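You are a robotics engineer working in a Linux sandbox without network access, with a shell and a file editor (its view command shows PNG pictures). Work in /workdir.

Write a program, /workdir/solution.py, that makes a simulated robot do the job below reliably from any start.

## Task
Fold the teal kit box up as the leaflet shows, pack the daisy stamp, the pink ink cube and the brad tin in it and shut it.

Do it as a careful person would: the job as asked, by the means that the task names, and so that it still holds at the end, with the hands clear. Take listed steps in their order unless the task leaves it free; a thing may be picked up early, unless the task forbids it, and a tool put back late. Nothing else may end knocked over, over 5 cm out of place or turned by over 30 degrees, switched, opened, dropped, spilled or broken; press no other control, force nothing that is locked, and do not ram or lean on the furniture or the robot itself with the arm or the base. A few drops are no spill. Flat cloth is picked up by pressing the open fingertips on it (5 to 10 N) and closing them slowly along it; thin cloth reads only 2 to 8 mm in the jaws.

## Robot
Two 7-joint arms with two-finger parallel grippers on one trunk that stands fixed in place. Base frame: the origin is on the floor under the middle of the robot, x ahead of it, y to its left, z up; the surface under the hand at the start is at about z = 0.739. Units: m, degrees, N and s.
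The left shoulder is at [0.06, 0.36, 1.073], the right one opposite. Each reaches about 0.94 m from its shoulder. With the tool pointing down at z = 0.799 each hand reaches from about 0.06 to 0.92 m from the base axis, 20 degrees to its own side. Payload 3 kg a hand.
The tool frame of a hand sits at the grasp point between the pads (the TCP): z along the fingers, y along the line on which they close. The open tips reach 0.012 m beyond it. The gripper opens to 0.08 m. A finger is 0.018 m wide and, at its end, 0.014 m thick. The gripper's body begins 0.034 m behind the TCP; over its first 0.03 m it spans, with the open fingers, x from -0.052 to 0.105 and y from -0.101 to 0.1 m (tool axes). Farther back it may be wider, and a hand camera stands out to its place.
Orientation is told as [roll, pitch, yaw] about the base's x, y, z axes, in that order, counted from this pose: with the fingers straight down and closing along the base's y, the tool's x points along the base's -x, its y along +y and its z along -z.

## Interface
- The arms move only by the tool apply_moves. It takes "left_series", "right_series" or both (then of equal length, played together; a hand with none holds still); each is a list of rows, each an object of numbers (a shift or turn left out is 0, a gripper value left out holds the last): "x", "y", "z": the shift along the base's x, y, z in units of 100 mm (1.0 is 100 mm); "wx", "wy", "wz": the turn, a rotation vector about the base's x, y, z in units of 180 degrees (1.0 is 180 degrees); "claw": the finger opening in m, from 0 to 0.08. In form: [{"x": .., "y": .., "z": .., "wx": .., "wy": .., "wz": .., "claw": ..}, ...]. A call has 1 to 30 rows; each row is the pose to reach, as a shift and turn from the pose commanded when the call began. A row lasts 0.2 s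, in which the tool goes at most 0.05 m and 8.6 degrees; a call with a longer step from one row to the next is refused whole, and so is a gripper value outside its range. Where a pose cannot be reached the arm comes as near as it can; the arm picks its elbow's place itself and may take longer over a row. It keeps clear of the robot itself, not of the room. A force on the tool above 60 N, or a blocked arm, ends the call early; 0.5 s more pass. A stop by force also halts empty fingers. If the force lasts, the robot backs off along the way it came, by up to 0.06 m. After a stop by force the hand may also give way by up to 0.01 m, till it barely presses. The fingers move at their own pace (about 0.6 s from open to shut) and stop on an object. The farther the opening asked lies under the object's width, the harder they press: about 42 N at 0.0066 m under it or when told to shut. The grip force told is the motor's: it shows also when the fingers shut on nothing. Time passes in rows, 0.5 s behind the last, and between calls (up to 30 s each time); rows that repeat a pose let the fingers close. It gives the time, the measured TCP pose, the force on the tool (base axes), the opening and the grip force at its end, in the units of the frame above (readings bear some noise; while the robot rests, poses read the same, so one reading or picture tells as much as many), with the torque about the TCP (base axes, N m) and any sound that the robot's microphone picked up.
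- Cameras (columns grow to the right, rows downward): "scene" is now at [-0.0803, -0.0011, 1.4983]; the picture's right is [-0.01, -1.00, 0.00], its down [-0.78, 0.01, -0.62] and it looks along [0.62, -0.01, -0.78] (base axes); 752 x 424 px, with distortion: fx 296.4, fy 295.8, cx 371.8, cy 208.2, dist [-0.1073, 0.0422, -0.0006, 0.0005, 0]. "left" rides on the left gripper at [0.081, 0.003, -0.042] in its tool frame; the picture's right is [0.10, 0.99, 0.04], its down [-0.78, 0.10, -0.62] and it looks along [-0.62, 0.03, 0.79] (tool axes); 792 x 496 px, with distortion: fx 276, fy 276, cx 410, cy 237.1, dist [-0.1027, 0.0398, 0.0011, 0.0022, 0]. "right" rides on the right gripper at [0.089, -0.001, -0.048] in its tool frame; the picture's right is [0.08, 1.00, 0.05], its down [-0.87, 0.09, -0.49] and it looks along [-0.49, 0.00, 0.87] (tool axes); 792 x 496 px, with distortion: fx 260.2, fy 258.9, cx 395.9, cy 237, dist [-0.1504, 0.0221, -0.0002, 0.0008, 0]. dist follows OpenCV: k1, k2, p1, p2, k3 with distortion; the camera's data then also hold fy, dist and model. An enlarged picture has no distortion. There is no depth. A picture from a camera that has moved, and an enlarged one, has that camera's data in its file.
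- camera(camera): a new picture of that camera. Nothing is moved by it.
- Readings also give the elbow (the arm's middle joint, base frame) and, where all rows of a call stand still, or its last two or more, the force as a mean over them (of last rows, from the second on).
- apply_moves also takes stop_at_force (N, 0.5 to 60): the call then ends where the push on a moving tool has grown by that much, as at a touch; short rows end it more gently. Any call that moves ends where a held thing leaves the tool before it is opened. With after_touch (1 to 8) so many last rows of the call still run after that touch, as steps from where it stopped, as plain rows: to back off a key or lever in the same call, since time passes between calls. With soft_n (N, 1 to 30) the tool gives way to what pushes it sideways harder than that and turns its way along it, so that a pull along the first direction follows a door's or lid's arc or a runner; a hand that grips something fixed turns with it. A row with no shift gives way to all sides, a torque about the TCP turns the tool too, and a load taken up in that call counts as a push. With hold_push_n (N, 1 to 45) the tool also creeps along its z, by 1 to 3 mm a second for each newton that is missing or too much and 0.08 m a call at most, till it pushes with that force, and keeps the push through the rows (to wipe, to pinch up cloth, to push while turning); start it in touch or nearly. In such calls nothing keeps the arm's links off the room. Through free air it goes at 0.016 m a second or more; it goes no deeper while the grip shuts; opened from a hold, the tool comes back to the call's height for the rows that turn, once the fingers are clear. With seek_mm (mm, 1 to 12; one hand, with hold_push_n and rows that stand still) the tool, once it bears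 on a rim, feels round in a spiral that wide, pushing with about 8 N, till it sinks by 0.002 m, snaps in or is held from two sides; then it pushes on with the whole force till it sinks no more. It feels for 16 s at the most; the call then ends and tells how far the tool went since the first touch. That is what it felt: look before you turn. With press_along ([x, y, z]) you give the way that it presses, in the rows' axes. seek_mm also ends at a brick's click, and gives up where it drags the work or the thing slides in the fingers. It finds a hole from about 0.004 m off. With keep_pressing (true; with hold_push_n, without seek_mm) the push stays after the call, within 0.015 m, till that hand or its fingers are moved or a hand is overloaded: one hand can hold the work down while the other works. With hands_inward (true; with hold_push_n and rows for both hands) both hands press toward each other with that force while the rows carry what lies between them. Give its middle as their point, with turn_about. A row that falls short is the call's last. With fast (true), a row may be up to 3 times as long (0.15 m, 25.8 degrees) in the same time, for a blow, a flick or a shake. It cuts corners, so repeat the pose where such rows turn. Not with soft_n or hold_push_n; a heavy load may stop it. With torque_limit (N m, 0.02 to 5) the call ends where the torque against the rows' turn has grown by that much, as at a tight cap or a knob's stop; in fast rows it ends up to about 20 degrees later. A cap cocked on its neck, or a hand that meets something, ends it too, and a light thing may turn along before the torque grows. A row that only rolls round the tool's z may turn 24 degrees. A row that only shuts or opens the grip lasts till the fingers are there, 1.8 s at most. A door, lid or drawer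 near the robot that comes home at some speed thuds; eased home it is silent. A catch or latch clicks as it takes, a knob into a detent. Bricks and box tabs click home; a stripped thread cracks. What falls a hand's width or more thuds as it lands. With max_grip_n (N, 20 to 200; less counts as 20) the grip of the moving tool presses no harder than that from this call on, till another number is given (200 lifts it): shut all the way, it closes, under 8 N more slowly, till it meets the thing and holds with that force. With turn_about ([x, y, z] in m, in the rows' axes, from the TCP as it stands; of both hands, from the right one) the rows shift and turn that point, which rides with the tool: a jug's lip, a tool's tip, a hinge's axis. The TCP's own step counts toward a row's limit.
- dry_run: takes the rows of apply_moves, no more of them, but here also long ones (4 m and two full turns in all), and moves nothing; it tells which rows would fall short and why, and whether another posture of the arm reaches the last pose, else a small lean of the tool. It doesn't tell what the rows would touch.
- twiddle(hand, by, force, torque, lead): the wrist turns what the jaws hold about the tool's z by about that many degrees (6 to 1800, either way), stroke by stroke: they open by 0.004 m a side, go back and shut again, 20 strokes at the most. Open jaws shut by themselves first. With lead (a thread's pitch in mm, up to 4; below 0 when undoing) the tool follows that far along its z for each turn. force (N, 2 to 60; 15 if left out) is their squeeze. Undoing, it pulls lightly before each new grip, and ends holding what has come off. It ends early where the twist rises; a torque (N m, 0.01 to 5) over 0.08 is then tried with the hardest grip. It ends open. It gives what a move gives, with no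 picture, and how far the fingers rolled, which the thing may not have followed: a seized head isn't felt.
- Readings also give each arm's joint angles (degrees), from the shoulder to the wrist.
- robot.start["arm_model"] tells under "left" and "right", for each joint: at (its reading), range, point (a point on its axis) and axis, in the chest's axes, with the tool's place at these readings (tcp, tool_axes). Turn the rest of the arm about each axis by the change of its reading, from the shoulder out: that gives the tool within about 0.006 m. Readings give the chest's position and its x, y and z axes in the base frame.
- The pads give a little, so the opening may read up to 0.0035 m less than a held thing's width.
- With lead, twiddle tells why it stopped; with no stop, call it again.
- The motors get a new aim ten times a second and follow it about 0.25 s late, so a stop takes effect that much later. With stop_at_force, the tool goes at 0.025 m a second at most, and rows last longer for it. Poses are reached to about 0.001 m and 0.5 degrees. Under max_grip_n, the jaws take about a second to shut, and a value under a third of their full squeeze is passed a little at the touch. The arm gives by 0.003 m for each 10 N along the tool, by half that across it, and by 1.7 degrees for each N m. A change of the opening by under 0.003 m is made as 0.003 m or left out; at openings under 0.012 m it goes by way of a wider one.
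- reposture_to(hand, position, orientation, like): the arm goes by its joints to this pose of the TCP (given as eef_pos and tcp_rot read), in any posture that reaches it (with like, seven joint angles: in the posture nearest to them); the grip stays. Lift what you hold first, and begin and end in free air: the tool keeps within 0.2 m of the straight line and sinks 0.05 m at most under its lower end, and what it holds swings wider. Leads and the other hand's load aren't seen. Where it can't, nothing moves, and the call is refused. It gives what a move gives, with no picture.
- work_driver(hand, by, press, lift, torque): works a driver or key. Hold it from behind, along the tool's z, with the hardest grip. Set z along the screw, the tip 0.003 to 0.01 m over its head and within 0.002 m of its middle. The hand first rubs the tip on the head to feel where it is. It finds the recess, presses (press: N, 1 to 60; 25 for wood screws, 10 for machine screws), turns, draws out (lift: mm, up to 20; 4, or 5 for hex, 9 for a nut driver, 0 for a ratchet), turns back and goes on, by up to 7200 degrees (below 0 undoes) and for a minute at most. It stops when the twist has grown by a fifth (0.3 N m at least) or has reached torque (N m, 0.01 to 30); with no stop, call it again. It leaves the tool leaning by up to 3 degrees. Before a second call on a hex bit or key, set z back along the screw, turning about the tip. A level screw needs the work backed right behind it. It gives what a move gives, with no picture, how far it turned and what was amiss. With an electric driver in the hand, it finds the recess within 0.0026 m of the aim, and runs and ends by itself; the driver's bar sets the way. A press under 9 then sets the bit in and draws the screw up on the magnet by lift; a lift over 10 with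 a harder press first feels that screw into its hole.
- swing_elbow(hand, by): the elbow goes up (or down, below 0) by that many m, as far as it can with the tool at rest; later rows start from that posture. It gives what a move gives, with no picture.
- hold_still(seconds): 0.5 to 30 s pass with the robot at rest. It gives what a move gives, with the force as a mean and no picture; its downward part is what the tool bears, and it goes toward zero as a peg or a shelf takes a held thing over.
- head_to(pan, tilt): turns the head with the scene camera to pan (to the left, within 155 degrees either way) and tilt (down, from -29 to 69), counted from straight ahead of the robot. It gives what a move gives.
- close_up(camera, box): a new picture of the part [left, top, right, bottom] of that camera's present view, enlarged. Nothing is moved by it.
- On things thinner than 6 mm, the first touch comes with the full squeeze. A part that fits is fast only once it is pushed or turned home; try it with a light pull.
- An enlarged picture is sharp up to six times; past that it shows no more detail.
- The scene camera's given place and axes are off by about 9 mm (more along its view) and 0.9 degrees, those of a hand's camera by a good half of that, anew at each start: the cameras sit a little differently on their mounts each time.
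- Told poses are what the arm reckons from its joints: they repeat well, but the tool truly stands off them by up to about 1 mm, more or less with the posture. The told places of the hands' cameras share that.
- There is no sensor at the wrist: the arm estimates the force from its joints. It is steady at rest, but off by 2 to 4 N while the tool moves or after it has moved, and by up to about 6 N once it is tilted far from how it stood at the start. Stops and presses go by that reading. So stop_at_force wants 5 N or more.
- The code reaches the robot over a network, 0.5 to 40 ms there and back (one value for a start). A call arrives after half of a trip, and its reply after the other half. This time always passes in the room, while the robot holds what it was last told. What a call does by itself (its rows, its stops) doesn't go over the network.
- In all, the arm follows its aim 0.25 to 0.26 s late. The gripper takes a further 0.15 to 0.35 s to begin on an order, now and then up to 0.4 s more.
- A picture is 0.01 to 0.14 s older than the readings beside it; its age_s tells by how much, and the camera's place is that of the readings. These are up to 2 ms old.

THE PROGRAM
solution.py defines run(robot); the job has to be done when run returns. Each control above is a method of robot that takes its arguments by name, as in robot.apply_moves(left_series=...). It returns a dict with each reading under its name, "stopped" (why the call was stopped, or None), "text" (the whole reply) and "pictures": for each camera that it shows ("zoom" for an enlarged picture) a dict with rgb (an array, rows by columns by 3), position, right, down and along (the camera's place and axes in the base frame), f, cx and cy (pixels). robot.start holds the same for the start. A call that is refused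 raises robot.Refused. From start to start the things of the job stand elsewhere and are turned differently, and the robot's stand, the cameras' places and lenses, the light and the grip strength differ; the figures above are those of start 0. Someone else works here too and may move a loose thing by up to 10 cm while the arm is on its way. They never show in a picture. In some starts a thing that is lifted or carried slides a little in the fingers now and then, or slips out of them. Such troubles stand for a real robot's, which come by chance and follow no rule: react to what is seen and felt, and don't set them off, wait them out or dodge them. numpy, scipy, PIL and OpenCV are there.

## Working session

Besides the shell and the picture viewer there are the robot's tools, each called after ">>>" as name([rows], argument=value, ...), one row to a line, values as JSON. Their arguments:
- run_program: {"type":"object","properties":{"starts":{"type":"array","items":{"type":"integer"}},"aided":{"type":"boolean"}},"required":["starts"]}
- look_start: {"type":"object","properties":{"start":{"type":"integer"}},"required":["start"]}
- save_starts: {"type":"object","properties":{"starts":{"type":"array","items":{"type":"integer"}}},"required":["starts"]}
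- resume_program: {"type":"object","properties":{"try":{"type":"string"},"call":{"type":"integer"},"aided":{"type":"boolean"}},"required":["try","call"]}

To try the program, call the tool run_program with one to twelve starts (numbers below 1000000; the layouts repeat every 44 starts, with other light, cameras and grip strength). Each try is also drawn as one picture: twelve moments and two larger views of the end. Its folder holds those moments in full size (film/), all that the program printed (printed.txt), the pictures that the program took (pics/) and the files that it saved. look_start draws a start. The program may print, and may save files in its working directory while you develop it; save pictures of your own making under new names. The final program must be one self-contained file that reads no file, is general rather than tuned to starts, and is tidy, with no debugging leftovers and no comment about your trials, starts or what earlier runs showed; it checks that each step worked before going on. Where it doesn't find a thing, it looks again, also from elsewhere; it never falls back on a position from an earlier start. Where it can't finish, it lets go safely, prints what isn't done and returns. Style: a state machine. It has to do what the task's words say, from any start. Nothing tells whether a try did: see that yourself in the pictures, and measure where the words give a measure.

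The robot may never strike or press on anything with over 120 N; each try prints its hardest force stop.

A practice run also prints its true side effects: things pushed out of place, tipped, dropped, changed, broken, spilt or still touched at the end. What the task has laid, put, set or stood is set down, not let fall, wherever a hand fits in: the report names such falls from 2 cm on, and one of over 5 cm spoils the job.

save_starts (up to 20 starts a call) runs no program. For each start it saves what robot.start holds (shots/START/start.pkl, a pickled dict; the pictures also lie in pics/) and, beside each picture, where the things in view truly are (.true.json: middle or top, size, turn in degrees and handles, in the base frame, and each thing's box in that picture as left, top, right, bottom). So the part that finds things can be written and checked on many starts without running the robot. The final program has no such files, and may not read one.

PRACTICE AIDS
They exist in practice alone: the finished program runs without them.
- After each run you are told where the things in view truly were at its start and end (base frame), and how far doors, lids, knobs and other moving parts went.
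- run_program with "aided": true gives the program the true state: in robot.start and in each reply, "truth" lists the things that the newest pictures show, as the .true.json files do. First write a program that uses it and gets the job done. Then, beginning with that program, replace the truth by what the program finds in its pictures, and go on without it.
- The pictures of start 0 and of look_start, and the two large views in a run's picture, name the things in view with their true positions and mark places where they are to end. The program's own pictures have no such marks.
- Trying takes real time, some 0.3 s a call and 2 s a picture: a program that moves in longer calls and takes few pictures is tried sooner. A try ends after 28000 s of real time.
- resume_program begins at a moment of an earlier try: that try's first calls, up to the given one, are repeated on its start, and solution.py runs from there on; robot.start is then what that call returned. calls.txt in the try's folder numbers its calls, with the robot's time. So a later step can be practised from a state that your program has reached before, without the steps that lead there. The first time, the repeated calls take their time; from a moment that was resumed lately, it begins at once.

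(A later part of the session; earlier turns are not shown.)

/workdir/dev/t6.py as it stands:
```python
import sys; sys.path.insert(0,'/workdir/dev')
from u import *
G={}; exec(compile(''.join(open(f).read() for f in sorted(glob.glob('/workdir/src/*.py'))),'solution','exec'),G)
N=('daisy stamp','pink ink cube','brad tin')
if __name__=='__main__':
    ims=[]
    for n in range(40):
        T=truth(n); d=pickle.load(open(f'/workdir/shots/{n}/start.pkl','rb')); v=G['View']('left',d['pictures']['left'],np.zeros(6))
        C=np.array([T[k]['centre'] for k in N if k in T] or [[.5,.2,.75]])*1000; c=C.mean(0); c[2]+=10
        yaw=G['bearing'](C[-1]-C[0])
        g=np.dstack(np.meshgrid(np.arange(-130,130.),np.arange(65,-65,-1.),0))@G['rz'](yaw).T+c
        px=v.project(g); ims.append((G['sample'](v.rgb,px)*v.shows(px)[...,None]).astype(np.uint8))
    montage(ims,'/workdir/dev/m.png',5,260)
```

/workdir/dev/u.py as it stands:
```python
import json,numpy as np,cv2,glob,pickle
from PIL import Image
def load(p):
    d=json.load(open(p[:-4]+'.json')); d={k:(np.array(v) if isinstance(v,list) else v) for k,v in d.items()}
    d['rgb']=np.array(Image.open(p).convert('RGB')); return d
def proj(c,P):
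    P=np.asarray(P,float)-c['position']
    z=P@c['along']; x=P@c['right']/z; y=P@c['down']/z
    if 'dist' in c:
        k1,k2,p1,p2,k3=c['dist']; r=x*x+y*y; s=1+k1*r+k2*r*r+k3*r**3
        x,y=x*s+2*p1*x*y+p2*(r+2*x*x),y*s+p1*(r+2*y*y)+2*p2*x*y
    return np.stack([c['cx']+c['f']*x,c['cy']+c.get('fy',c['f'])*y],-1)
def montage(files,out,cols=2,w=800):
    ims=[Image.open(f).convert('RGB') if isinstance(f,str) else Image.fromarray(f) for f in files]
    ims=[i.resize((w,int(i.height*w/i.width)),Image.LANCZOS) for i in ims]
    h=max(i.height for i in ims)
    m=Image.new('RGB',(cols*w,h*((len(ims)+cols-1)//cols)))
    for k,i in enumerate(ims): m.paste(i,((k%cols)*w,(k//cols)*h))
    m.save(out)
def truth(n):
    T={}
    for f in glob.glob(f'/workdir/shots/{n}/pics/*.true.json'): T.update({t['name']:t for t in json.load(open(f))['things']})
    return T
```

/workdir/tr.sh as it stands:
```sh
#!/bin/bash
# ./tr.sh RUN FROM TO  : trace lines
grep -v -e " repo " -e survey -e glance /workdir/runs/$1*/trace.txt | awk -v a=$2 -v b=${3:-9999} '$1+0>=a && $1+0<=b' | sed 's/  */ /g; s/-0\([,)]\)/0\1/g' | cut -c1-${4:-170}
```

```bash
cd /workdir && rm -rf bak/src072 && cp -r src bak/src072 && cat src/c_arms.py && cat src/g_bench.py
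```

```text
# ---------------------------------------------------------------------------------------------- the arms

FINGER, TIP = 14.0, 12.0
TOOL_AT_ZERO = np.diag([-1.0, 1.0, -1.0])
GIVE_PER_NEWTON = 0.33
NEAR_POSTURE = 80
ELBOW_ROOM = 270, 690  # The arms stay inside this border until the table's end has been seen.


def tool(camera, lean=0.0):
    """Fingers down, the hand's camera toward the given bearing; a positive lean tips the hand toward it."""
    return rz(camera) @ ry(lean) @ np.diag([1.0, -1.0, -1.0])


def put(point, axes, on_tool=(0, 0, TIP)):
    """The pose that puts a point of the tool, by default the middle of the tips, at the given point."""
    return np.asarray(point, float) - axes @ np.asarray(on_tool, float), axes


def put_corner(point, axes, toward):
    """The same for the centre of that rounded corner of the tips, 4 mm in radius, which leads the given way."""
    return put(point, axes, (4.75 * np.sign(axes[:, 0] @ toward), 0, TIP - 4))


def put_back(point, axes, toward, gap=0.0):
    """The same for the outer edge of that fingertip which leads the given way."""
    return put(point, axes, (0, (gap / 2 + FINGER) * np.sign(axes[:, 1] @ toward), TIP))


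def shifted(pose, shift):
    return pose[0] + shift, pose[1]


def between(a, b, share):
    return a[0] + (b[0] - a[0]) * share, turn(turn_vector(b[1] @ a[1].T) * share) @ a[1]


def signed_angle(a, b, axis):
    return np.degrees(np.arctan2(dot(np.cross(a, b), axis), dot(a, b)))


class Arms:
    """Moves the hands along poses in the base frame and keeps the latest readings."""

    def __init__(self, robot):
        self.robot = robot
        self.reading = robot.start
        self.clicks = 0
        self.aim = {hand: self.pose(hand) for hand in SIDE}
        self.unsure, self.pushing, self.swept = set(), {}, {}
        self.wall, self.shyness, self.swing = ELBOW_ROOM, 0, 30
        model, chest = robot.start["arm_model"], np.array(robot.start["chest position"])
        self.shoulder = {hand: 1000 * (chest + model[hand]["point"][0]) for hand in SIDE}
        self.limits = {hand: np.array(model[hand]["range"]) for hand in SIDE}

    def call(self, control, **arguments):
        try:
            reply = getattr(self.robot, control)(**arguments)
        except self.robot.Refused as refusal:
            raise Setback(f"{control} was refused: {refusal}") from refusal
        if "left_eef_pos" in reply:
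            self.reading = reply
        self.clicks += sum(line.count("click") for line in reply["text"].splitlines() if "heard" in line)
        if "other arm" in reply["text"] or "robot's body" in reply["text"]:
            self.swing = min(self.swing + 12, 54)
        if "blocked" in (reply["stopped"] or ""):
            self.shyness = min(self.shyness + 30, 60)
        return reply

    def off_wall(self, points):
        return inside_by(flat(points), [self.wall]) - self.shyness

    def pose(self, hand):
        axes = Rotation.from_euler("xyz", self.reading[f"{hand}_tcp_rot"], degrees=True).as_matrix()
        return 1000 * np.array(self.reading[f"{hand}_eef_pos"]), axes @ TOOL_AT_ZERO

    def force(self, hand):
        return np.array(self.reading[f"{hand}_ft_force"])

    def gap(self, hand):
        return 1000 * self.reading[f"{hand}_finger_gap"]

    def wait(self, seconds):
        """Rests; a hand that has had to give way meanwhile takes up its push again."""
        if self.call("hold_still", seconds=seconds)["stopped"]:
            self.restart(SIDE)
            for hand, force in list(self.pushing.items()):
                self.press(hand, force, rows=5)

    def restart(self, hands):
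        for hand in hands:
            self.aim[hand] = self.pose(hand)
            self.unsure.add(hand)

    def play(self, series, **options):
        """One call of rows. Returns why it ended early, if it did; the aims then restart from the readings."""
        reply = self.call("apply_moves", **{f"{hand}_series": rows for hand, rows in series.items()}, **options)
        self.pushing = {hand: force for hand, force in self.pushing.items() if hand not in series}
        why = reply["stopped"] or ("a pose was out of reach" if "short by" in reply["text"] else None)
        if why:
            self.restart(SIDE if reply["stopped"] else series)
        return why

    def rows(self, paths, step, swing):
        """Cuts the paths into equally many rows of at most step mm and swing degrees."""
        count = max(map(len, paths.values()), default=0)
        paths = {hand: [self.aim[hand], *path, *path[-1:] * (count - len(path))] for hand, path in paths.items()}
        rows = {hand: [] for hand in paths}
        for i in range(count):
            legs = [path[i:i + 2] for path in paths.values()]
            parts = max(max(length(b[0] - a[0]) / step, length(turn_vector(b[1] @ a[1].T)) / swing) for a, b in legs)
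            for hand, (a, b) in zip(paths, legs):
                rows[hand] += [between(a, b, share) for share in np.linspace(0, 1, int(parts) + 2)[1:]]
        return rows

    def row(self, hand, pose, gap):
        place, axes = self.aim[hand]
        values = np.r_[(pose[0] - place) / 100, turn_vector(pose[1] @ axes.T) / 180]
        row = dict(zip(("x", "y", "z", "wx", "wy", "wz"), values.tolist()))
        return row if gap is None else {**row, "claw": gap / 1000}

    def move(self, paths, gaps=None, step=40, swing=8, guard=None):
        """Follows the paths. With a guard in newtons it tells whether a touch ended them; other stops raise."""
        paths = {hand: path if isinstance(path, list) else [path] for hand, path in paths.items()}
        for hand in self.unsure & set(paths):
            if length(self.force(hand)) < 6:
                self.aim[hand] = self.pose(hand)
                self.unsure.discard(hand)
        rows = self.rows(paths, step, swing)
        options = {"stop_at_force": guard} if guard else {}
        while any(rows.values()):
            why = self.play({hand: [self.row(hand, pose, (gaps or {}).get(hand)) for pose in poses[:30]]
                             for hand, poses in rows.items()}, **options)
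            done = 30
            if why is None:
                self.aim.update({hand: poses[:30][-1] for hand, poses in rows.items()})
            elif "left the tool" in why:
                hand = max(rows, key=lambda h: length(rows[h][:30][-1][0] - rows[h][0][0]))
                done = int(np.argmin([length(pose[0] - self.aim[hand][0]) for pose in rows[hand][:30]]))
            elif "reach" in why:
                raise OutOfReach(why)
            elif guard:
                return True
            else:
                raise Setback(why)
            rows = {hand: poses[done:] for hand, poses in rows.items()}
            if why:
                rows = self.rows(rows, step, swing)
        return False

    def lower(self, hand, pose):
        """Sinks slowly to the pose, or until it is stopped twice at one height. Returns how far it stays above."""
        for _ in range(6):
            before = self.pose(hand)[0][2]
            if not self.move({hand: pose}, step=2.5, guard=11) or self.pose(hand)[0][2] > before - 2:
                break
        return self.pose(hand)[0][2] - pose[0][2]

    def grip(self, hand, gap, force=200):
        for _ in range(2):
            if not self.play({hand: [{"claw": gap / 1000}] * 2}, max_grip_n=force):
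                break

    def press(self, hand, force, gap=None, rows=3, keep=True):
        """Lets the hand sink until it bears down with the force."""
        row = {} if gap is None else {"claw": gap / 1000}
        why = self.play({hand: [row] * rows}, hold_push_n=force, keep_pressing=keep, press_along=[0, 0, -1])
        if why and "left the tool" not in why:
            raise Setback(why)
        place = np.append(self.aim[hand][0][:2], self.pose(hand)[0][2] - GIVE_PER_NEWTON * force)
        self.aim[hand] = place, self.aim[hand][1]
        self.unsure.add(hand)
        if keep:
            self.pushing[hand] = force

    def postures(self, hand, pose):
        """Joint angles that reach the pose, their merits, and for each the middles of the wrist's housings.

        A good posture has room to the joints' limits, to the wall and to where the other arm is going to work.
        """
        s, (low, high), (place, axes) = SIDE[hand], self.limits[hand].T, pose
        roll, down = np.arange(low[6], high[6], 0.25), axes[:, 2]
        offset = np.outer(sind(s * roll), axes[:, 1]) - np.outer(cosd(roll), axes[:, 0])
        centre, hinge = place - 207 * down - 88 * offset, np.cross(offset, down)
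        upper, fore = np.hypot(316, 82.5), np.hypot(384, 82.5)
        wrist, far = unit(centre - self.shoulder[hand]), length(centre - self.shoulder[hand])
        with np.errstate(invalid="ignore"):
            at_shoulder = np.arccos((upper**2 + far**2 - fore**2) / (2 * upper * far)) + np.arctan2(82.5, 316)
            at_wrist = np.arccos((fore**2 + far**2 - upper**2) / (2 * fore * far)) + np.arctan2(82.5, 384)
            spread = np.arccos(np.cos(at_wrist) / np.hypot(wrist @ down, dot(wrist, offset)))
        found = []
        for branch, forward in itertools.product((1, -1), (1, -1)):
            bend = np.arctan2(wrist @ down, dot(wrist, offset)) + branch * spread
            forearm = np.cos(bend)[:, None] * offset + np.sin(bend)[:, None] * down
            elbow = unit(np.cross(wrist, forearm))
            arm = np.cos(at_shoulder)[:, None] * wrist + np.sin(at_shoulder)[:, None] * np.cross(wrist, elbow)
            pan, top = bearing(forward * arm.T), self.shoulder[hand] + 316 * arm
            bulges = [top, *(top - 82.5 * np.cross(arm, elbow) + k * elbow for k in (-65, 65))]
            found.append(np.c_[s * pan, forward * np.degrees(np.arccos(np.clip(arm[:, 2], -1, 1))),
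                               s * signed_angle(np.c_[-sind(pan), cosd(pan), 0 * pan], elbow, arm),
                               np.degrees(at_shoulder + at_wrist),
                               s * signed_angle(elbow, hinge, forearm),
                               wrap(17 - np.degrees(bend)) + 73, roll,
                               s * signed_angle(unit(np.cross(UP, wrist)), elbow, wrist) - (far - 580).clip(0) / 8,
                               self.off_wall(bulges).min(0) - 60,
                               centre, centre + 88 * offset, centre + 80 * s * hinge,
                               centre + 70 * s * hinge - 150 * forearm])
        found = np.concatenate(found)
        found = found[np.isfinite(found).all(1)]
        found = found[np.abs(found[:, 4]) < 120]
        if not len(found):
            return np.array([self.reading[f"{hand}_joint angles"]]), np.array([-np.inf]), np.zeros((1, 4, 3))
        joints, swing, off_wall, housings = found[:, :7], found[:, 7], found[:, 8], found[:, 9:].reshape(-1, 4, 3)
        room = np.c_[joints - low, high - joints, joints[:, 3] - 30].min(1)
        awkward = np.abs(swing - self.swing) + (75 - off_wall).clip(0) + 3 * (55 - off_wall).clip(0)
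        if HAND[-s] in self.swept:
            off_arm = cdist(housings.reshape(-1, 3), self.swept[HAND[-s]]).reshape(len(found), -1).min(1)
            awkward += 1.5 * (135 - off_arm).clip(0, 70)
        return joints, np.minimum(room, 20) - 3 * (4 - room).clip(0) - awkward / 3, housings

    def best_posture(self, hand, poses, within=np.inf):
        """That posture for the first pose which stays best along the others: its merit, joints and wrist's way."""
        choices, merit, housings = self.postures(hand, poses[0])
        merit -= (length(choices - self.reading[f"{hand}_joint angles"]) - within).clip(0)
        joints, ways = choices, [housings]
        for (a, b), share in itertools.product(zip(poses, poses[1:]), (1 / 3, 2 / 3, 1)):
            options, merits, housings = self.postures(hand, between(a, b, share))
            steps = cdist(joints, options)
            joints = options[steps.argmin(1)]
            ways.append(housings[steps.argmin(1)])
            merit = np.minimum(merit, merits[steps.argmin(1)] - (steps.min(1) - 60).clip(0))
        return merit.max(), choices[merit.argmax()], np.concatenate(ways, 1)[merit.argmax()]

    def reserve(self, hand, poses, within=np.inf):
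        """Notes the room that the wrist needs for the poses, for the other arm to keep out of. Returns the joints."""
        _, joints, self.swept[hand] = self.best_posture(hand, poses, within)
        return joints

    def take_posture(self, hand, pose, work=(), within=np.inf):
        """Goes to the pose by the joints, turning them within a limit, to a posture that suits the work to come."""
        like = self.reserve(hand, [pose, *work], within)
        angles = Rotation.from_matrix(pose[1] @ TOOL_AT_ZERO).as_euler("xyz", degrees=True)
        try:
            reply = self.call("reposture_to", hand=hand, position=(pose[0] / 1000).tolist(),
                              orientation=angles.tolist(), like=like.tolist())
        except Setback:
            if within <= NEAR_POSTURE:
                raise
            self.take_posture(hand, pose, work, NEAR_POSTURE)
            return
        self.unsure.discard(hand)
        self.pushing.pop(hand, None)
        self.aim[hand] = self.pose(hand) if reply["stopped"] else pose
        if reply["stopped"]:
            raise Setback(reply["stopped"])


# ---------------------------------------------------------------------------------------------- the workbench

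ROUGH_TABLE_HEIGHT = 739.0
TRAVEL_HEIGHT = 215.0
HEAD_PANS, HEAD_TILT = (-10, -22, 2), 52
WHEN_LOCKED = {"top": 86, "inner": 94, "left side": 89, "right side": 89, **dict.fromkeys(FRONT_EARS, 90)}


class Bench:
    """Keeps track of the box and moves the hands about it. Poses are given in the box frame."""

    def __init__(self, robot):
        self.arms = Arms(robot)
        self.mounts = {camera: np.zeros(6) for camera in ("scene", *SIDE)}
        self.box, self.doubted = flat_blank(500, 0, ROUGH_TABLE_HEIGHT, 0), flat_blank(0, 0, 0, 0)
        self.table = self.overview = None
        self.head_pans = itertools.cycle(HEAD_PANS)
        self.goods, self.packed = {}, set()

    @property
    def locked(self):
        return self.arms.clicks >= 2

    def world(self, pose):
        return compose(box_frame(self.box), pose)

    def local(self, pose):
        origin, axes = box_frame(self.box)
        return (pose[0] - origin) @ axes, axes.T @ pose[1]

    def go(self, hand, path, gap=None, **options):
        path = path if isinstance(path, list) else [path]
        return self.arms.move({hand: [self.world(pose) for pose in path]}, {hand: gap}, **options)

    def approach(self, hand, pose, gap, work=()):
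        """Comes down to the pose from high on the hand's own side, in a posture that suits the work."""
        poses = [self.world(each) for each in (pose, *work)]
        self.arms.take_posture(hand, self.above(hand, poses[0]), [*poses, self.above(hand, poses[-1])])
        try:
            self.go(hand, pose, gap)
        except OutOfReach:
            self.arms.take_posture(hand, poses[0], poses[1:], NEAR_POSTURE)

    def above(self, hand, pose):
        (x, y, z), axes = pose
        return self.roomy(hand, np.array([x, y - 55 * SIDE[hand], max(z, self.box["z"] + TRAVEL_HEIGHT)]), axes)

    def roomy(self, hand, place, axes):
        """The pose in free air, moved away from the wall and from the hand's own shoulder where these are near."""
        place = place + [0, max(170 - self.arms.off_wall(place), 0), 0]
        ahead, aside, _ = place - 200 * axes[:, 2] - self.arms.shoulder[hand]
        return place + [max(np.sqrt(max(360**2 - aside**2, 0)) - ahead, 0), 0, 0], axes

    def rise(self, *hands):
        """Lifts the hands straight up and then aside; an arm that runs out of reach goes on by its joints."""
        paths = {}
        for hand in hands:
            self.arms.swept.pop(hand, None)
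            pose = self.arms.pose(hand)
            way = self.box["z"] + TRAVEL_HEIGHT - pose[0][2]
            if way > 10:
                paths[hand] = [shifted(pose, way / 2 * UP), self.above(hand, pose)]
        try:
            self.arms.move(paths)
        except OutOfReach:
            for hand, path in paths.items():
                with contextlib.suppress(OutOfReach):
                    self.arms.move({hand: path})
                self.arms.take_posture(hand, path[-1], within=NEAR_POSTURE)

    def release(self, hand):
        """Sets down what the hand holds, opens it and draws it away."""
        (place, axes), gap = self.arms.pose(hand), self.arms.gap(hand)
        if self.arms.reading[f"{hand}_grip_force"] > 8 and gap > 1:
            if 25 < gap < 56:
                self.arms.lower(hand, (np.append(place[:2], self.box["z"] + 16), axes))
            self.arms.grip(hand, min(gap + 14, 80))
        if place[2] < self.box["z"] + 180:
            with contextlib.suppress(OutOfReach):
                self.arms.move({hand: shifted(self.arms.pose(hand), 25 * (UP - axes[:, 2]))}, step=8)

    def let_go(self):
        """Frees both hands. One that pins the card down goes last, unless it is in the other's way."""
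        hands = sorted(SIDE, key=lambda hand: self.arms.force(hand)[2])
        try:
            self.release(hands[0])
            self.release(hands[1])
        except Setback:
            self.release(hands[1])
            self.rise(hands[1])
            self.release(hands[0])
        self.rise(*SIDE)

    def park(self, *hands):
        self.rise(*hands)
        for hand in hands:
            place = np.array([480, -450 * SIDE[hand], self.box["z"] + 280])
            self.arms.take_posture(hand, (place, tool(-130 * SIDE[hand])))

    def feel(self, hand, pose, leeway=3):
        """How much higher than the pose the hand meets something firm."""
        self.go(hand, shifted(pose, leeway * UP), step=25)
        for depth in range(6 - leeway, 7 + leeway, 3):
            self.go(hand, shifted(pose, -depth * UP), step=1)
            height = self.arms.pose(hand)[0][2] - self.world(pose)[0][2]
            if height + depth > 1.8 and self.arms.force(hand)[2] > 4:
                return height
        raise Setback(f"the {hand} hand felt nothing under it")

    def feel_table(self, hand, pose):
        """The same for the bare table beside the card. What is met there instead is kept clear of from then on."""
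        self.go(hand, shifted(pose, 32 * UP), step=25)
        if self.arms.lower(hand, self.world(shifted(pose, 2 * UP))) > 2.5:
            self.table.things.append(self.arms.pose(hand)[0] + oblong(44, 44))
            raise Setback("something lies beside the card")
        return self.feel(hand, pose)

    def hold(self, hand, spot, axes, gap, force=28):
        """Pins the card down at the spot; the push stays until the hand moves again."""
        pose = put_corner(np.add(spot, (0, 0, 7)), axes, -UP)
        self.approach(hand, shifted(pose, 75 * UP), gap, [pose])
        self.go(hand, [shifted(pose, -depth * UP) for depth in range(6)], step=25)
        self.arms.press(hand, force, rows=5)
        if self.arms.pose(hand)[0][2] < self.world(pose)[0][2] - 8:
            raise Setback(f"the {hand} hand missed what it was to hold")

    def view(self, camera):
        return View(camera, self.arms.call("camera", camera=camera)["pictures"][camera], self.mounts[camera])

    def close_up(self, points):
        pixels = self.overview.project(points)
        frame = np.clip([pixels.min(0) - 22, pixels.max(0) + 22], 0, self.overview.size - 1).astype(int)
        reply = self.arms.call("close_up", camera="scene", box=frame.ravel().tolist())
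        return View("scene", reply["pictures"]["zoom"], self.mounts["scene"])

    def view_all_round(self, twist=0, height=240):
        """Pictures of the box from the head and from both hands, which stand back on opposite sides of it."""
        corners = np.concatenate(panel_corners(self.box))
        middle = (corners.min(0) + corners.max(0)) / 2
        self.rise(*SIDE)
        aside = {}
        for hand in sorted(SIDE, key=lambda h: SIDE[h] * (middle - self.arms.pose(h)[0])[1]):
            camera = twist - 90 * SIDE[hand]
            x, y, _ = middle + (height - 20) * heading(camera)
            place = np.array([np.clip(x, 360, 660), y, self.box["z"] + height])
            aside[hand] = self.roomy(hand, place - [0, 110 * SIDE[hand], 0], tool(camera))
            self.arms.take_posture(hand, self.roomy(hand, place, tool(camera)), [aside[hand]])
        self.arms.move(dict(self.arms.aim), dict.fromkeys(SIDE, 80))
        self.arms.wait(0.5)
        views = [self.close_up(corners), self.view("left"), self.view("right")]
        self.arms.move(aside)
        return views

    def survey(self, *creases):
        """Measures where the box is and how far the creases are folded."""
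        if self.locked:
            self.box.update(WHEN_LOCKED)
        hidden = FRONT_EARS * int(self.box["front"] > 25) + ("top",) * self.locked
        creases = tuple(name for name in creases if name not in hidden)
        for doubtful in ((), REAR, ("front", *REAR)):
            views = self.view_all_round()
            box = measure_box(views, self.box, tuple(dict.fromkeys(creases + doubtful)))
            if overlap(views, box) > 0.8 and edge_support(views, box) > 0.55:
                self.box = box
                return
            self.box = search_box(self.view("scene"), box)
        raise Setback("the box is not to be made out")

    def glance(self, hand):
        """Checks from where the hand hovers that the box is still in its place, and follows a small shift.

        A place that was doubted before has since been borne out by a survey.
        """
        self.arms.wait(0.5)
        views = [self.view(hand)]
        box = fit_edges(views, self.box, spans=(14, 7, 4), slack=0.1)
        if edge_support(views, box) > 0.25:
            self.box = box if apart(box, self.box) > 5 else self.box
        elif apart(self.box, self.doubted) > 6:
            self.doubted = dict(self.box)
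            raise Setback("the box seems to have been moved")

    def look_round(self):
        """Finds the blank and the table, feels its height and calibrates the cameras on the blank's outline."""
        self.park(*SIDE)
        self.arms.call("head_to", pan=next(self.head_pans), tilt=HEAD_TILT)
        self.arms.wait(0.5)
        self.overview = self.view("scene")
        self.box = search_box(self.overview, self.box)
        if overlap([self.overview], self.box) < 0.7:
            raise Setback("the flat box is not in sight")
        middle = put((0, 0, 2 * HALF_CARD), tool(-120 - self.box["yaw"]))
        self.approach("right", shifted(middle, 80 * UP), 0)
        self.box["z"] += self.feel("right", middle, leeway=25)
        views = [view for place in ((45, 215), (-45, 215), (0, 260)) for view in self.view_all_round(*place)]
        box = fit_silhouette([view for view in views if view.camera in SIDE], self.box)
        fit_edges([view for view in views if view.camera == "scene"], box, (), self.mounts, spans=(90, 60, 40))
        box = fit_edges(views, box, mounts=self.mounts, spans=(20, 12, 6, 3))
        if min(edge_support([view], box) for view in views) < 0.4:
            raise Setback("the pictures of the flat box do not agree")
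        self.box = box
        self.overview.remount(self.mounts["scene"])
        self.table = Table(self.overview, search_box(self.overview, box))
        self.arms.wall = self.table.wall

    def way_to(self, site):
        return self.table.way_to(site, {**self.box, "tipped": False}, self.arms.shoulder)

    def slide_blank(self, site):
        """Slides the flat blank to the site, a part of a turn at a time.

        Each hand is canted so that only one fingertip bears on the card, which keeps it from chattering.
        """
        for _ in range(6):
            places = self.way_to(site)
            if len(places) == 1:
                return
            places = places[np.abs(places[:, 2] - places[0, 2]) < 60]
            across = -90 - (places[0, 2] + places[-1, 2]) / 2
            grips = {hand: put_back((*spot, -2), tool(across + 90 - 90 * SIDE[hand]) @ rx(-8), -UP)
                     for hand, spot in self.table.finger_spots(places, self.arms.shoulder).items()}
            for hand, pose in grips.items():
                self.approach(hand, shifted(pose, 70 * UP), 0, self.carried(pose, places))
            self.glance("left")
            for height, step in ((9, 25), (0, 2)):
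                self.arms.move({hand: self.world(shifted(grips[hand], height * UP)) for hand in SIDE}, step=step)
            self.steer(grips, places, step=3)
            self.survey()
        raise Setback("the blank would not slide into place")

    def moved(self, pose, place):
        """Where a pose comes to be when the box is taken to the place."""
        return self.local(compose(box_frame({**self.box, **dict(zip(PLACE, place))}), pose))

    def carried(self, pose, places):
        """A few of the poses that it passes when the box is taken along the places."""
        return [self.moved(pose, places[i]) for i in np.linspace(0, len(places) - 1, 5).astype(int)]

    def steer(self, grips, places, step=40):
        """Takes the box along the places with the hands that are on it."""
        if len(places) > 1:
            paths = {hand: [self.world(self.moved(pose, place)) for place in places] for hand, pose in grips.items()}
            self.arms.move(paths, step=step)
            self.box.update(zip(PLACE, places[-1]))

    def pinch(self, grasp, work=()):
        """The right hand takes a wall of the box between its fingers."""
        self.park("left")
        self.approach("right", shifted(grasp, -105 * grasp[1][:, 2]), 40, [grasp, *work])
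        self.glance("right")
        self.go("right", grasp, step=15)
        self.arms.grip("right", 0)
        if not 0.8 < self.arms.gap("right") < 14:
            raise Setback("the fingers missed the wall")

    def unpinch(self, grasp):
        self.arms.grip("right", 40)
        self.go("right", shifted(grasp, -60 * grasp[1][:, 2]), step=20)

    def drag_to(self, site):
        """Takes the half-folded box to the site by its right side, unless that comes too near the shoulder."""
        places = self.way_to(site)
        if len(places) > 1:
            s = 1 if np.abs(placed([(86.5, 0)], places) - flat(self.arms.shoulder["right"])).min() > 410 else -1
            side = np.array([s * 86.5, 0, HALF_CARD]), ry(s * (90 - self.box[f"{HAND[s]} side"]))
            grasp = compose(side, (34 * UP, tool(90)))
            self.pinch(grasp, self.carried(grasp, places))
            self.steer({"right": grasp}, places)
            self.unpinch(grasp)
            self.survey()
```

```bash
cd /workdir && ls runs/072_start146684/ | head -100; ls runs/072_start146684/pics | tail -30; tail -80 runs/072_start146684/log.txt; cat dev/hook.py
```

```text
cal_026.pkl
cal_034.pkl
cal_042.pkl
calls.txt
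film
film.png
gd_465.pkl
gd_469.pkl
gd_479.pkl
gd_492.pkl
gd_496.pkl
gd_517.pkl
gd_521.pkl
gd_538.pkl
gd_542.pkl
gd_559.pkl
gd_563.pkl
gd_580.pkl
gd_584.pkl
gd_598.pkl
gd_602.pkl
gl_056.pkl
gl_073.pkl
gl_084.pkl
gl_105.pkl
gl_116.pkl
gl_141.pkl
gl_154.pkl
gl_178.pkl
gl_191.pkl
gl_212.pkl
gl_231.pkl
gl_242.pkl
gl_259.pkl
gl_270.pkl
gl_287.pkl
gl_325.pkl
gl_348.pkl
gl_359.pkl
gl_380.pkl
gl_391.pkl
gl_412.pkl
gl_423.pkl
gl_445.pkl
joints.txt
log.txt
pics
printed.txt
solution.py
states.txt
sv_050.pkl
sv_069.pkl
sv_101.pkl
sv_133.pkl
sv_170.pkl
sv_207.pkl
sv_227.pkl
sv_255.pkl
sv_283.pkl
sv_320.pkl
sv_344.pkl
sv_376.pkl
sv_408.pkl
sv_440.pkl
sv_461.pkl
sv_488.pkl
sv_513.pkl
sv_534.pkl
sv_555.pkl
sv_576.pkl
sv_594.pkl
sv_615.pkl
trace.txt
614_left.json
614_left.png
618_left.json
618_left.png
628_zoom.json
628_zoom.png
629_left.json
629_left.png
630_right.json
630_right.png
636_left.json
636_left.png
640_left.json
640_left.png
647_zoom.json
647_zoom.png
648_left.json
648_left.png
649_right.json
649_right.png
654_left.json
654_left.png
658_left.json
658_left.png
669_zoom.json
669_zoom.png
670_left.json
670_left.png
671_right.json
671_right.png
#0 0s == find the box
#50 survey (611,-184,-89) err(-0.0,0.3,-0.1)
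#50 65s == raise the left side
#69 survey (525,-165,-85) err(0.0,0.0,-0.5)
#101 survey (526,-166,-86) err(-0.1,-0.2,-0.4) LS=80/80
#101 153s == raise the right side
#133 survey (527,-165,-86) err(0.6,0.0,-0.4) RS=81/81
#133 213s == turn the left ears in
#170 survey (528,-165,-86) err(0.7,-0.3,-0.3) LS=80/79 LFE=85/86 LBE=87/87
#170 289s == turn the right ears in
#207 survey (529,-166,-86) err(-0.0,0.1,-0.3) RS=79/79 RFE=86/85 RBE=87/86
#207 364s == lift the front edge
#227 survey (535,-106,-170) err(0.2,-1.2,-0.3)
#255 survey (537,-107,-170) err(0.6,-1.0,-0.1) FW=-1/-1 WT=6/6
#255 441s == lift the front edge
#283 survey (538,-108,-170) err(0.4,-0.9,-0.2) FW=1/2 WT=14/11
#283 481s == lock the front wall
#320 survey (543,-111,-170) err(0.5,-0.7,0.0) RBE=87/86 LBE=88/86 FW=88/89 WT=86/89
#320 545s == raise the back wall
#344 survey (461,-60,-115) err(-0.3,-0.6,0.1) BW=40/41 LID=0/-0
#344 597s == fold the left wing
#376 survey (461,-60,-115) err(0.1,-0.6,0.3) BW=40/41 LID=0/-0 LW=90/90
#376 660s == fold the right wing
#408 survey (462,-59,-115) err(0.3,-0.4,0.1) BW=40/40 LID=0/-0 RW=88/88
#408 725s == fold the flap
#440 survey (463,-57,-116) err(0.5,-1.0,-0.1) BW=40/40 LID=0/-0 FL=56/56
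#440 786s == set the tray upright
#461 survey (566,-76,-180) err(-0.3,-0.7,-0.2) BW=38/38 LID=-0/-1
#461 825s == pack the daisy stamp
#488 survey (566,-77,-180) err(0.3,-0.6,-0.1)
#488 873s == pack the pink ink cube
501   pink ink cube (567,-77,750) -90.0 t0 rel (1,-1,-62)
#503 SETBACK the pink ink cube slipped out of the fingers ['pack:1563', 'set_down:1547']
#513 survey (566,-77,-180) err(0.4,-0.7,-0.1)
#513 913s == pack the pink ink cube
#524 SETBACK the fingers met something on their way to the pink ink cube ['pack:1561', 'pick:1534']
#534 survey (567,-77,-180) err(-0.2,-1.1,-0.1)
#534 944s == pack the pink ink cube
#545 SETBACK the fingers met something on their way to the pink ink cube ['pack:1561', 'pick:1534']
#555 survey (567,-77,-180) err(-0.5,-0.9,-0.2)
#555 975s == pack the pink ink cube
#566 SETBACK the fingers met something on their way to the pink ink cube ['pack:1561', 'pick:1534']
#576 survey (567,-77,-180) err(-0.5,-1.1,-0.2)
#576 1007s == pack the pink ink cube
#584 SETBACK the pink ink cube is not under the hand ['pack:1561', 'pick:1529', 'check_below:1523']
#594 survey (567,-77,-180) err(-0.5,-1.0,-0.2)
#594 1030s == pack the pink ink cube
#605 SETBACK the fingers met something on their way to the pink ink cube ['pack:1561', 'pick:1534']
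#615 survey (566,-77,-180) err(0.1,-1.0,-0.2)
#617 END 1066s RS=89 LS=89 RFE=90 LFE=90 RBE=86 LBE=86 FW=89 WT=87 IW=92 BW=38 LID=-1 RW=88 LW=90 FL=56


# ---- dev hook
import pickle, base64, traceback, time
SH={'right side':'RS','left side':'LS','right front ear':'RFE','left front ear':'LFE','right back ear':'RBE','left back ear':'LBE','front':'FW','top':'WT','inner':'IW','back':'BW','lid':'LID','right wing':'RW','left wing':'LW','flap':'FL'}
TN={**{k:k for k in SH},'front':'front wall','top':'wall top','inner':'inner wall','back':'back wall','right wing':'right lid wing','left wing':'left lid wing','flap':'lid flap'}
class Quit(BaseException): pass
def say(*a,f='log.txt'): open(f,'a').write(' '.join(str(x) for x in a)+'\n')
def fv(v,d=1): return '('+','.join(f'{x:.{d}f}' for x in v)+')'
class Spy:
    def __init__(s,r):
        s._r=r; s.start=r.start; s.Refused=r.Refused; s.n=0; s.T={}; s.A={}; s.job=None; s.bx=''; s.take(r.start); s.k=0
    def take(s,r):
        for t in r.get('truth') or []:
            o=s.T.get(t['name']); s.T[t['name']]=t
            if o and t['name'] in GOODS and (length(np.subtract(o['centre'],t['centre']))>.003 or abs(o['tilt']-t['tilt'])>3):
                d=np.subtract(t['centre'],r.get('left_eef_pos',[0,0,0]))*1000
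                say(s.n,' ',t['name'],fv(np.array(t['centre'])*1000,0),t['yaw'],f"t{t['tilt']}",'rel',fv(d,0),f='trace.txt' if length(d)<25 else 'log.txt')
    def true(s):
        b=s.T.get('teal kit box')
        if not b: return None
        B=flat_blank(b['centre'][0]*1000,b['centre'][1]*1000,s.job.box['z'],b['yaw'])
        for k in SH:
            if 'teal kit box '+TN[k] in s.T: B[k]=s.T['teal kit box '+TN[k]]['now']
        if b['tilt']>4:
            B['tipped']=True; d=rz(B['yaw'])@[0,71.6*(1-cosd(b['tilt'])),0]; B['x']-=d[0]; B['y']-=d[1]
        return B
    def err(s):
        B=s.true(); b=s.job.box
        return np.r_[(rz(-b['yaw'])@[B['x']-b['x'],B['y']-b['y'],0])[:2],wrap(B['yaw']-b['yaw'])]
    def __getattr__(s,name):
        f=getattr(s._r,name)
        def call(**k):
            r=f(**k); s.n+=1; s.take(r)
            if name in('camera','close_up') or not s.job: return r
            st=[x for x in traceback.extract_stack() if x.name in vars(Job) or x.name in vars(Folder) or x.name in ('look_round','slide_blank','survey')]
            hs=[h for h in SIDE if h+'_series' in k or k.get('hand')==h] or [h for h in SIDE if r[h+'_eef_pos'][2]<.9]
            o,B=box_frame(s.job.box); tb=s.true(); a=bx=''
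            if tb:
                A={v:round(tb[k]) for k,v in SH.items()}; a=' '.join(f'{k}={v}' for k,v in A.items() if abs(s.A.get(k,0)-v)>1)
                s.A.update({k:v for k,v in A.items() if abs(s.A.get(k,0)-v)>1}); bx='box'+fv(s.err(),0).replace('-0','0')+(f" t{s.T['teal kit box']['tilt']}" if s.T['teal kit box']['tilt'] else '')
                if bx==s.bx: bx=''
                else: s.bx=bx
            snd=[l[:150] for l in r['text'].split('\n') if any(w in l for w in ('heard','short'))]
            say(s.n,*[r[h+'_joint angles'] for h in SIDE],k.get('like',''),f='joints.txt')
            say(s.n,f'{st[-1].name[:6]}:{st[-1].lineno}' if st else '',name[:4] if name!='apply_moves' else 'P' if 'hold_push_n' in k else '',
                *[h[0].upper()+fv(B.T@(np.array(r[h+'_eef_pos'])*1000-o))+'F'+fv(B.T@r[h+'_ft_force'],0)+f"g{r[h+'_finger_gap']*1000:.0f}" for h in hs],'|',a,bx,(r['stopped'] or '')[:100],snd or '',f='trace.txt')
            return r
        return call
_run,_states,_init,_survey,_glance,_all=run,steps_of,Bench.__init__,Bench.survey,Bench.glance,Bench.view_all_round
_View=View.__init__
def _view(s,camera,picture,mount): _View(s,camera,picture,mount); s.picture={**picture,'rgb':cv2.imencode('.png',np.asarray(picture['rgb'],np.uint8))[1]}
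View.__init__=_view
def keep(tag,job,views,**k):
    spy.k+=1; pickle.dump(dict(pics=[(v.camera,v.picture) for v in views],mounts=job.mounts,box=dict(job.box),true=spy.true(),T=spy.T,**k),open(f'{tag}_{spy.n:03d}.pkl','wb'))
def init(s,robot):
    _init(s,robot); spy.job=s
    if BLOB:
        d=pickle.loads(base64.b64decode(BLOB)); spy.n=d.pop('n'); s.arms.clicks=d.pop('clicks',2*d.pop('locked',0)); s.arms.aim=d.pop('aim'); t=d.pop('table'); d.pop('wall',0); s.arms.wall=t['wall']; d['goods']={k:Found(*v) for k,v in d['goods'].items()}
        s.table=Table.__new__(Table); vars(s.table).update(t); vars(s).update(d); s.overview=s.view('scene')
def report(s,tag,creases=()):
    B=spy.true(); b=s.box
    say(f'#{spy.n}',tag,fv([b[k] for k in PLACE],0) if tag!='glance' else '','err'+fv(spy.err()) if B else '',*[f"{SH[k]}={b[k]:.0f}"+(f"/{B[k]:.0f}" if B else '') for k in SH if k in creases or B and tag!='glance' and abs(B[k]-b[k])>6],f='log.txt' if tag!='glance' or B and np.abs(spy.err()).max()>2.5 else 'trace.txt')
    if B and OPT.get('cheat') and tag!='glance':
        if np.abs(spy.err()).max()>4 or B['tipped']!=b['tipped']: say('  CHEAT place'); b.update({k:B[k] for k in PLACE+('tipped',)})
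        for k in SH:
            if abs(B[k]-b[k])>6: say('  CHEAT',k); b[k]=B[k]
def survey(s,*creases):
    spy.creases=creases
    try: _survey(s,*creases)
    except Setback as e:
        say('survey failed',e)
        if not OPT.get('cheat') or 'made out' not in str(e): raise
    report(s,'survey',creases)
def allround(s,*a):
    V=_all(s,*a); keep('cal' if a else 'sv',s,V,creases=vars(spy).get('creases',())); return V
_bview=Bench.view
def bview(s,camera): spy.view=_bview(s,camera); return spy.view
def glance(s,hand):
    b=dict(s.box)
    try: _glance(s,hand)
    finally: keep('gl',s,[spy.view],before=b)
    report(s,'glance')
_find=find_good
def find_good(view,name,near,reach):
    f=_find(view,name,near,reach); t=spy.T.get(name); keep('gd',spy.job,[view],near=near,reach=reach); k=GOODS[name].turns
    say(f'#{spy.n} find',name,reach,f'{f.score:.2f}',*([fv(f.place[:2]-1000*np.array(t['centre'][:2])),round((f.yaw-t['yaw']+k/2)%k-k/2)] if t else [fv(f.place,0)]),f='trace.txt'); return f
Bench.__init__,Bench.survey,Bench.glance,Bench.view_all_round,Bench.view=init,survey,glance,allround,bview
def steps_of(job):
    def wrapd(name,action):
        def f():
            if name==OPT.get('until'): raise Quit()
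            say(f"#{spy.n} {job.arms.reading['clock']:.0f}s == {name}"); say('==',name,f='trace.txt')
            if job.table:
                d={k:v for k,v in vars(job).items() if k not in('arms','overview')}
                d['goods']={k:tuple(v) for k,v in job.goods.items()}
                d.update(n=spy.n,clicks=job.arms.clicks,aim=job.arms.aim,table={k:v for k,v in vars(job.table).items() if k not in('view','grid','rgb','off_blank')})
                say(f'{spy.n}|{name}|'+base64.b64encode(pickle.dumps(d)).decode(),f='states.txt')
            try: return action()
            except Setback as e:
                say(f'#{spy.n} SETBACK',e,[f'{x.name}:{x.lineno}' for x in traceback.extract_tb(e.__traceback__)][1:4])
                if OPT.get('strict'): raise Quit()
                raise
        return f
    return {n:s._replace(action=wrapd(n,s.action)) for n,s in _states(job).items()}
def run(robot):
    global spy
    spy=Spy(robot)
    try: _run(spy)
    except Quit: pass
    except Exception: say(traceback.format_exc())
    B=spy.true(); say(f"#{spy.n} END {spy.job.arms.reading['clock']:.0f}s",*([f'{v}={B[k]:.0f}' for k,v in SH.items()] if B else []))
_go=Bench.go
def go(s,hand,path,gap=None,**k):
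    _go(s,hand,path,gap,**k); fr=traceback.extract_stack()[-2]; T=OPT.get('trip',{}); key=round(spy.start['left_eef_pos'][0],4)
    if key in T and T[key] and T[key][0]==fr.lineno: T[key].pop(0); raise Setback('TRIPPED')
Bench.go=go
if OPT.get('extra'): exec(OPT['extra'])
if BLOB: Bench.look_round=lambda s:None
```

```bash
cd /workdir && ./tr.sh 072_start146684 488 566 170; ls runs/072_start146684/pics | sed -n '1,400p' | grep png | awk -F_ '$1>520 && $1<600' | tr '\n' ' '; cat dev/t7.py; cat b.sh
```

```text
491 look_f:1476 L(-164.1,-146.3,191.8)F(2,-1,-1)g80 | 
494 pick:1528 L(-137.8,-200.7,96.9)F(0,1,1)g80 | 
495 check_:1520 hold L(-137.8,-200.9,96.5)F(0,1,1)g80 | 
497 pick:1532 L(-138.0,-203.1,49.0)F(1,2,0)g54 | 
498 pick:1533 L(-138.0,-203.4,26.5)F(0,1,2)g54 | 
499 pick:1535 L(-138.1,-203.5,26.6)F(1,1,3)g34 | 
500 pink ink cube (567,-76,806) -90.0 t1 rel (1,0,-12)
500 set_do:1543 L(-0.0,-0.3,80.3)F(0,0,1)g34 | 
501 set_do:1545 L(0.2,-0.2,74.2)F(0,0,2)g0 | stopped in row 3 (left hand): the held thing left the tool; the commanded pose is now the measured o 
502 set_do:1545 L(-0.8,0.2,34.1)F(1,-2,1)g0 | stopped in row 21 (left hand): the force on the tool changed by as much as was asked; the commanded 
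503 set_do:1545 L(-0.4,0.3,34.0)F(1,-1,1)g0 | stopped in row 4 (left hand): the force on the tool changed by as much as was asked; the commanded p 
504 L(-0.1,0.1,83.6)F(1,1,-2)g0 | 
505 L(1.0,-54.8,214.7)F(0,1,-2)g0 | 
516 look_f:1476 L(-164.2,-146.4,191.6)F(2,-1,1)g80 | 
519 pick:1528 L(-53.7,1.9,93.9)F(1,0,-1)g80 | 
520 check_:1520 hold L(-53.4,1.7,93.8)F(1,1,-1)g80 | 
522 pick:1532 L(-51.9,3.9,45.8)F(0,0,1)g54 | 
523 pick:1533 L(-52.5,5.7,34.6)F(0,0,1)g54 | box(-1,-1,0) stopped in row 8 (left hand): the force on the tool changed by as much as was asked; the commanded p 
524 pick:1533 L(-52.5,5.3,34.5)F(1,-1,1)g54 | stopped in row 4 (left hand): the force on the tool changed by as much as was asked; the commanded p 
525 L(-51.6,4.6,84.0)F(1,0,-2)g54 | 
526 L(-51.5,-51.6,214.7)F(1,1,-1)g54 | 
537 look_f:1476 L(-163.9,-146.7,191.5)F(1,0,0)g80 | 
540 pick:1528 L(-54.3,1.7,93.0)F(2,0,3)g80 | 
541 check_:1520 hold L(-53.9,1.8,93.8)F(1,1,2)g80 | 
543 pick:1532 L(-52.3,5.3,44.9)F(2,0,2)g54 | 
544 pick:1533 L(-52.3,6.1,34.8)F(1,0,2)g54 | stopped in row 8 (left hand): the force on the tool changed by as much as was asked; the commanded p 
545 pick:1533 L(-51.9,5.7,34.6)F(1,2,1)g54 | stopped in row 4 (left hand): the force on the tool changed by as much as was asked; the commanded p 
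546 L(-52.0,5.3,84.2)F(1,-1,-1)g54 | 
547 L(-51.2,-50.0,214.8)F(1,1,0)g54 | 
558 look_f:1476 L(-163.8,-146.5,191.8)F(1,-1,1)g80 | 
561 pick:1528 L(-54.2,2.4,92.9)F(0,-1,0)g80 | 
562 check_:1520 hold L(-54.1,2.5,93.0)F(0,-2,0)g80 | 
564 pick:1532 L(-52.7,4.2,45.1)F(1,1,1)g54 | 
565 pick:1533 L(-52.6,5.4,34.4)F(1,0,1)g54 | stopped in row 9 (left hand): the force on the tool changed by as much as was asked; the commanded p 
566 pick:1533 L(-52.3,5.1,34.5)F(1,-1,0)g54 | stopped in row 5 (left hand): the force on the tool changed by as much as was asked; the commanded p 
521_left.png 532_left.png 538_zoom.png 539_left.png 540_right.png 545_left.png 549_left.png 564_zoom.png 565_left.png 566_right.png 571_left.png 575_left.png 585_zoom.png 586_left.png 587_right.png 592_left.png 597_left.png from t6 import *
import time
R={k:[] for k in N}; D=[]
for n in [*range(40),*range(44,61),62,63,64][int(sys.argv[1])::2]:
    T=truth(n); d=pickle.load(open(f'/workdir/shots/{n}/start.pkl','rb')); v=G['View']('left',d['pictures']['left'],np.zeros(6))
    for k in N:
        c=np.array(T[k]['centre'])*1000; c[2]=T[k]['foot_top_z'][0]*1000; D.append(np.hypot(*(c[:2]-[60,360])))
        if not v.shows(v.project(c+[0,0,20]),35): continue
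        f=G['find_good'](v,k,c,130); e=np.hypot(*(f.place-c)[:2]); t=G['GOODS'][k].turns; ye=(f.yaw-T[k]['yaw']+t/2)%t-t/2
        R[k].append(f.score)
        if e>13 or abs(ye)>5 or f.score<.45: print(n,k,round(f.score,2),round(e),ye)
print({k:(len(r),np.round(np.percentile(r,[0,10,50]),2)) for k,r in R.items()},np.round(np.sort(D)[[0,1,2,-5,-4,-3,-2,-1]]))
#!/bin/bash
# ./b.sh            final build;   ./b.sh dev "OPT=dict(...)" [RUN STATE-NAME]   build with dev hook
cd /workdir; cat src/*.py > solution.py
if [ "$1" = dev ]; then
python3 - >> solution.py <<F
import glob,pickle,base64,sys
print("""OPT=dict($2)""")
blob=None
if "$3":
    d=glob.glob('runs/$3*')[0]; L=[l.split('|') for l in open(d+'/states.txt') if "$4" in l.split('|')[1]]
    n,name,blob=L[0]; print('resume',d,'call',n,name,file=sys.stderr); blob=blob.strip()
print('BLOB=',repr(blob))
F
cat dev/hook.py >> solution.py; fi
python3 -c "
import ast,builtins,sys
src=open('solution.py').read(); t=ast.parse(src)
d={n.id for n in ast.walk(t) if isinstance(n,ast.Name) and not isinstance(n.ctx,ast.Load)}|{n.name for n in ast.walk(t) if isinstance(n,(ast.FunctionDef,ast.ClassDef,ast.ExceptHandler))}|{n.arg for n in ast.walk(t) if isinstance(n,ast.arg)}|{(a.asname or a.name) for n in ast.walk(t) if isinstance(n,(ast.Import,ast.ImportFrom)) for a in n.names}|set(dir(builtins))
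u={n.id for n in ast.walk(t) if isinstance(n,ast.Name)}-d
if u: print('UNDEFINED',u)
"
```

```bash
cd /workdir && cat dev/t6.py; cat > dev/t27.py <<'E'
from t6 import *
import glob
ims=[]
for n in (517,521):
    d=pickle.load(open(f'/workdir/runs/072_start146684/gd_{n}.pkl','rb'))
    cam,p=d['pics'][0]; p=dict(p); p['rgb']=cv2.imdecode(p['rgb'],1)
    v=G['View'](cam,p,d['mounts'][cam]); im=np.ascontiguousarray(p['rgb'][:,:,::-1])
    for k in N:
        t=np.array(d['T'][k]['centre'])*1000
        f=G['find_good'](v,k,d['near'],d['reach']); 
        near=np.array([t[0],t[1],d['box']['z']+3]); f2=G['find_good'](v,k,near,14)
        print(n,k,round(f.score,2),np.round(f.place-t)[:2],'at truth',round(f2.score,2),np.round(f2.place-t)[:2])
    ims.append(im)
cv2.imwrite('/tmp/a.png',np.vstack(ims))
E
cd dev && python3 t27.py; grep find ../runs/072_start146684/trace.txt
```

```text
import sys; sys.path.insert(0,'/workdir/dev')
from u import *
G={}; exec(compile(''.join(open(f).read() for f in sorted(glob.glob('/workdir/src/*.py'))),'solution','exec'),G)
N=('daisy stamp','pink ink cube','brad tin')
if __name__=='__main__':
    ims=[]
    for n in range(40):
        T=truth(n); d=pickle.load(open(f'/workdir/shots/{n}/start.pkl','rb')); v=G['View']('left',d['pictures']['left'],np.zeros(6))
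        C=np.array([T[k]['centre'] for k in N if k in T] or [[.5,.2,.75]])*1000; c=C.mean(0); c[2]+=10
        yaw=G['bearing'](C[-1]-C[0])
        g=np.dstack(np.meshgrid(np.arange(-130,130.),np.arange(65,-65,-1.),0))@G['rz'](yaw).T+c
        px=v.project(g); ims.append((G['sample'](v.rgb,px)*v.shows(px)[...,None]).astype(np.uint8))
    montage(ims,'/workdir/dev/m.png',5,260)
517 daisy stamp 0.53 [2. 3.] at truth 0.38 [1. 1.]
517 pink ink cube 0.26 [54. -1.] at truth 0.13 [ -4. -13.]
517 brad tin 0.74 [-1. -1.] at truth 0.65 [0. 0.]
521 daisy stamp 0.44 [-1. -0.] at truth 0.44 [-1.  0.]
521 pink ink cube 0.25 [53. -4.] at truth 0.67 [ 0. -1.]
521 brad tin 0.16 [-173. -243.] at truth 0.0 [-64. -64.]
== find the box
#465 find daisy stamp 230 0.62 (1.7,-0.1) 0
#465 find pink ink cube 230 0.66 (0.7,-1.1) 1
#465 find brad tin 230 0.77 (-1.3,-1.1) 0
#469 find daisy stamp 14 0.51 (-0.3,0.9) 0
#479 find daisy stamp 14 0.63 (-0.3,0.5) 0
#492 find pink ink cube 230 0.70 (0.7,-1.1) 1
#492 find brad tin 230 0.75 (-1.3,-1.1) 0
#496 find pink ink cube 14 0.57 (0.7,0.9) 1
#517 find pink ink cube 230 0.26 (53.7,-1.1) 0
#517 find brad tin 230 0.74 (-1.3,-1.1) 0
#521 find pink ink cube 14 0.25 (52.7,-4.1) 0
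#538 find pink ink cube 230 0.28 (53.7,-1.1) 0
#538 find brad tin 230 0.77 (-1.3,-1.1) 0
#542 find pink ink cube 14 0.25 (51.7,-4.1) 0
#559 find pink ink cube 230 0.27 (54.7,-1.1) 0
#559 find brad tin 230 0.76 (-1.3,-1.1) 0
#563 find pink ink cube 14 0.25 (52.7,-3.1) 0
#580 find pink ink cube 230 0.26 (34.7,51.9) -3
#580 find brad tin 230 0.77 (-1.3,-1.1) 0
#584 find pink ink cube 14 0.00 (46.7,44.9) 0
#598 find pink ink cube 230 0.27 (54.7,-1.1) 0
#598 find brad tin 230 0.77 (-1.3,-1.1) 0
#602 find pink ink cube 14 0.24 (52.7,5.9) 0
```

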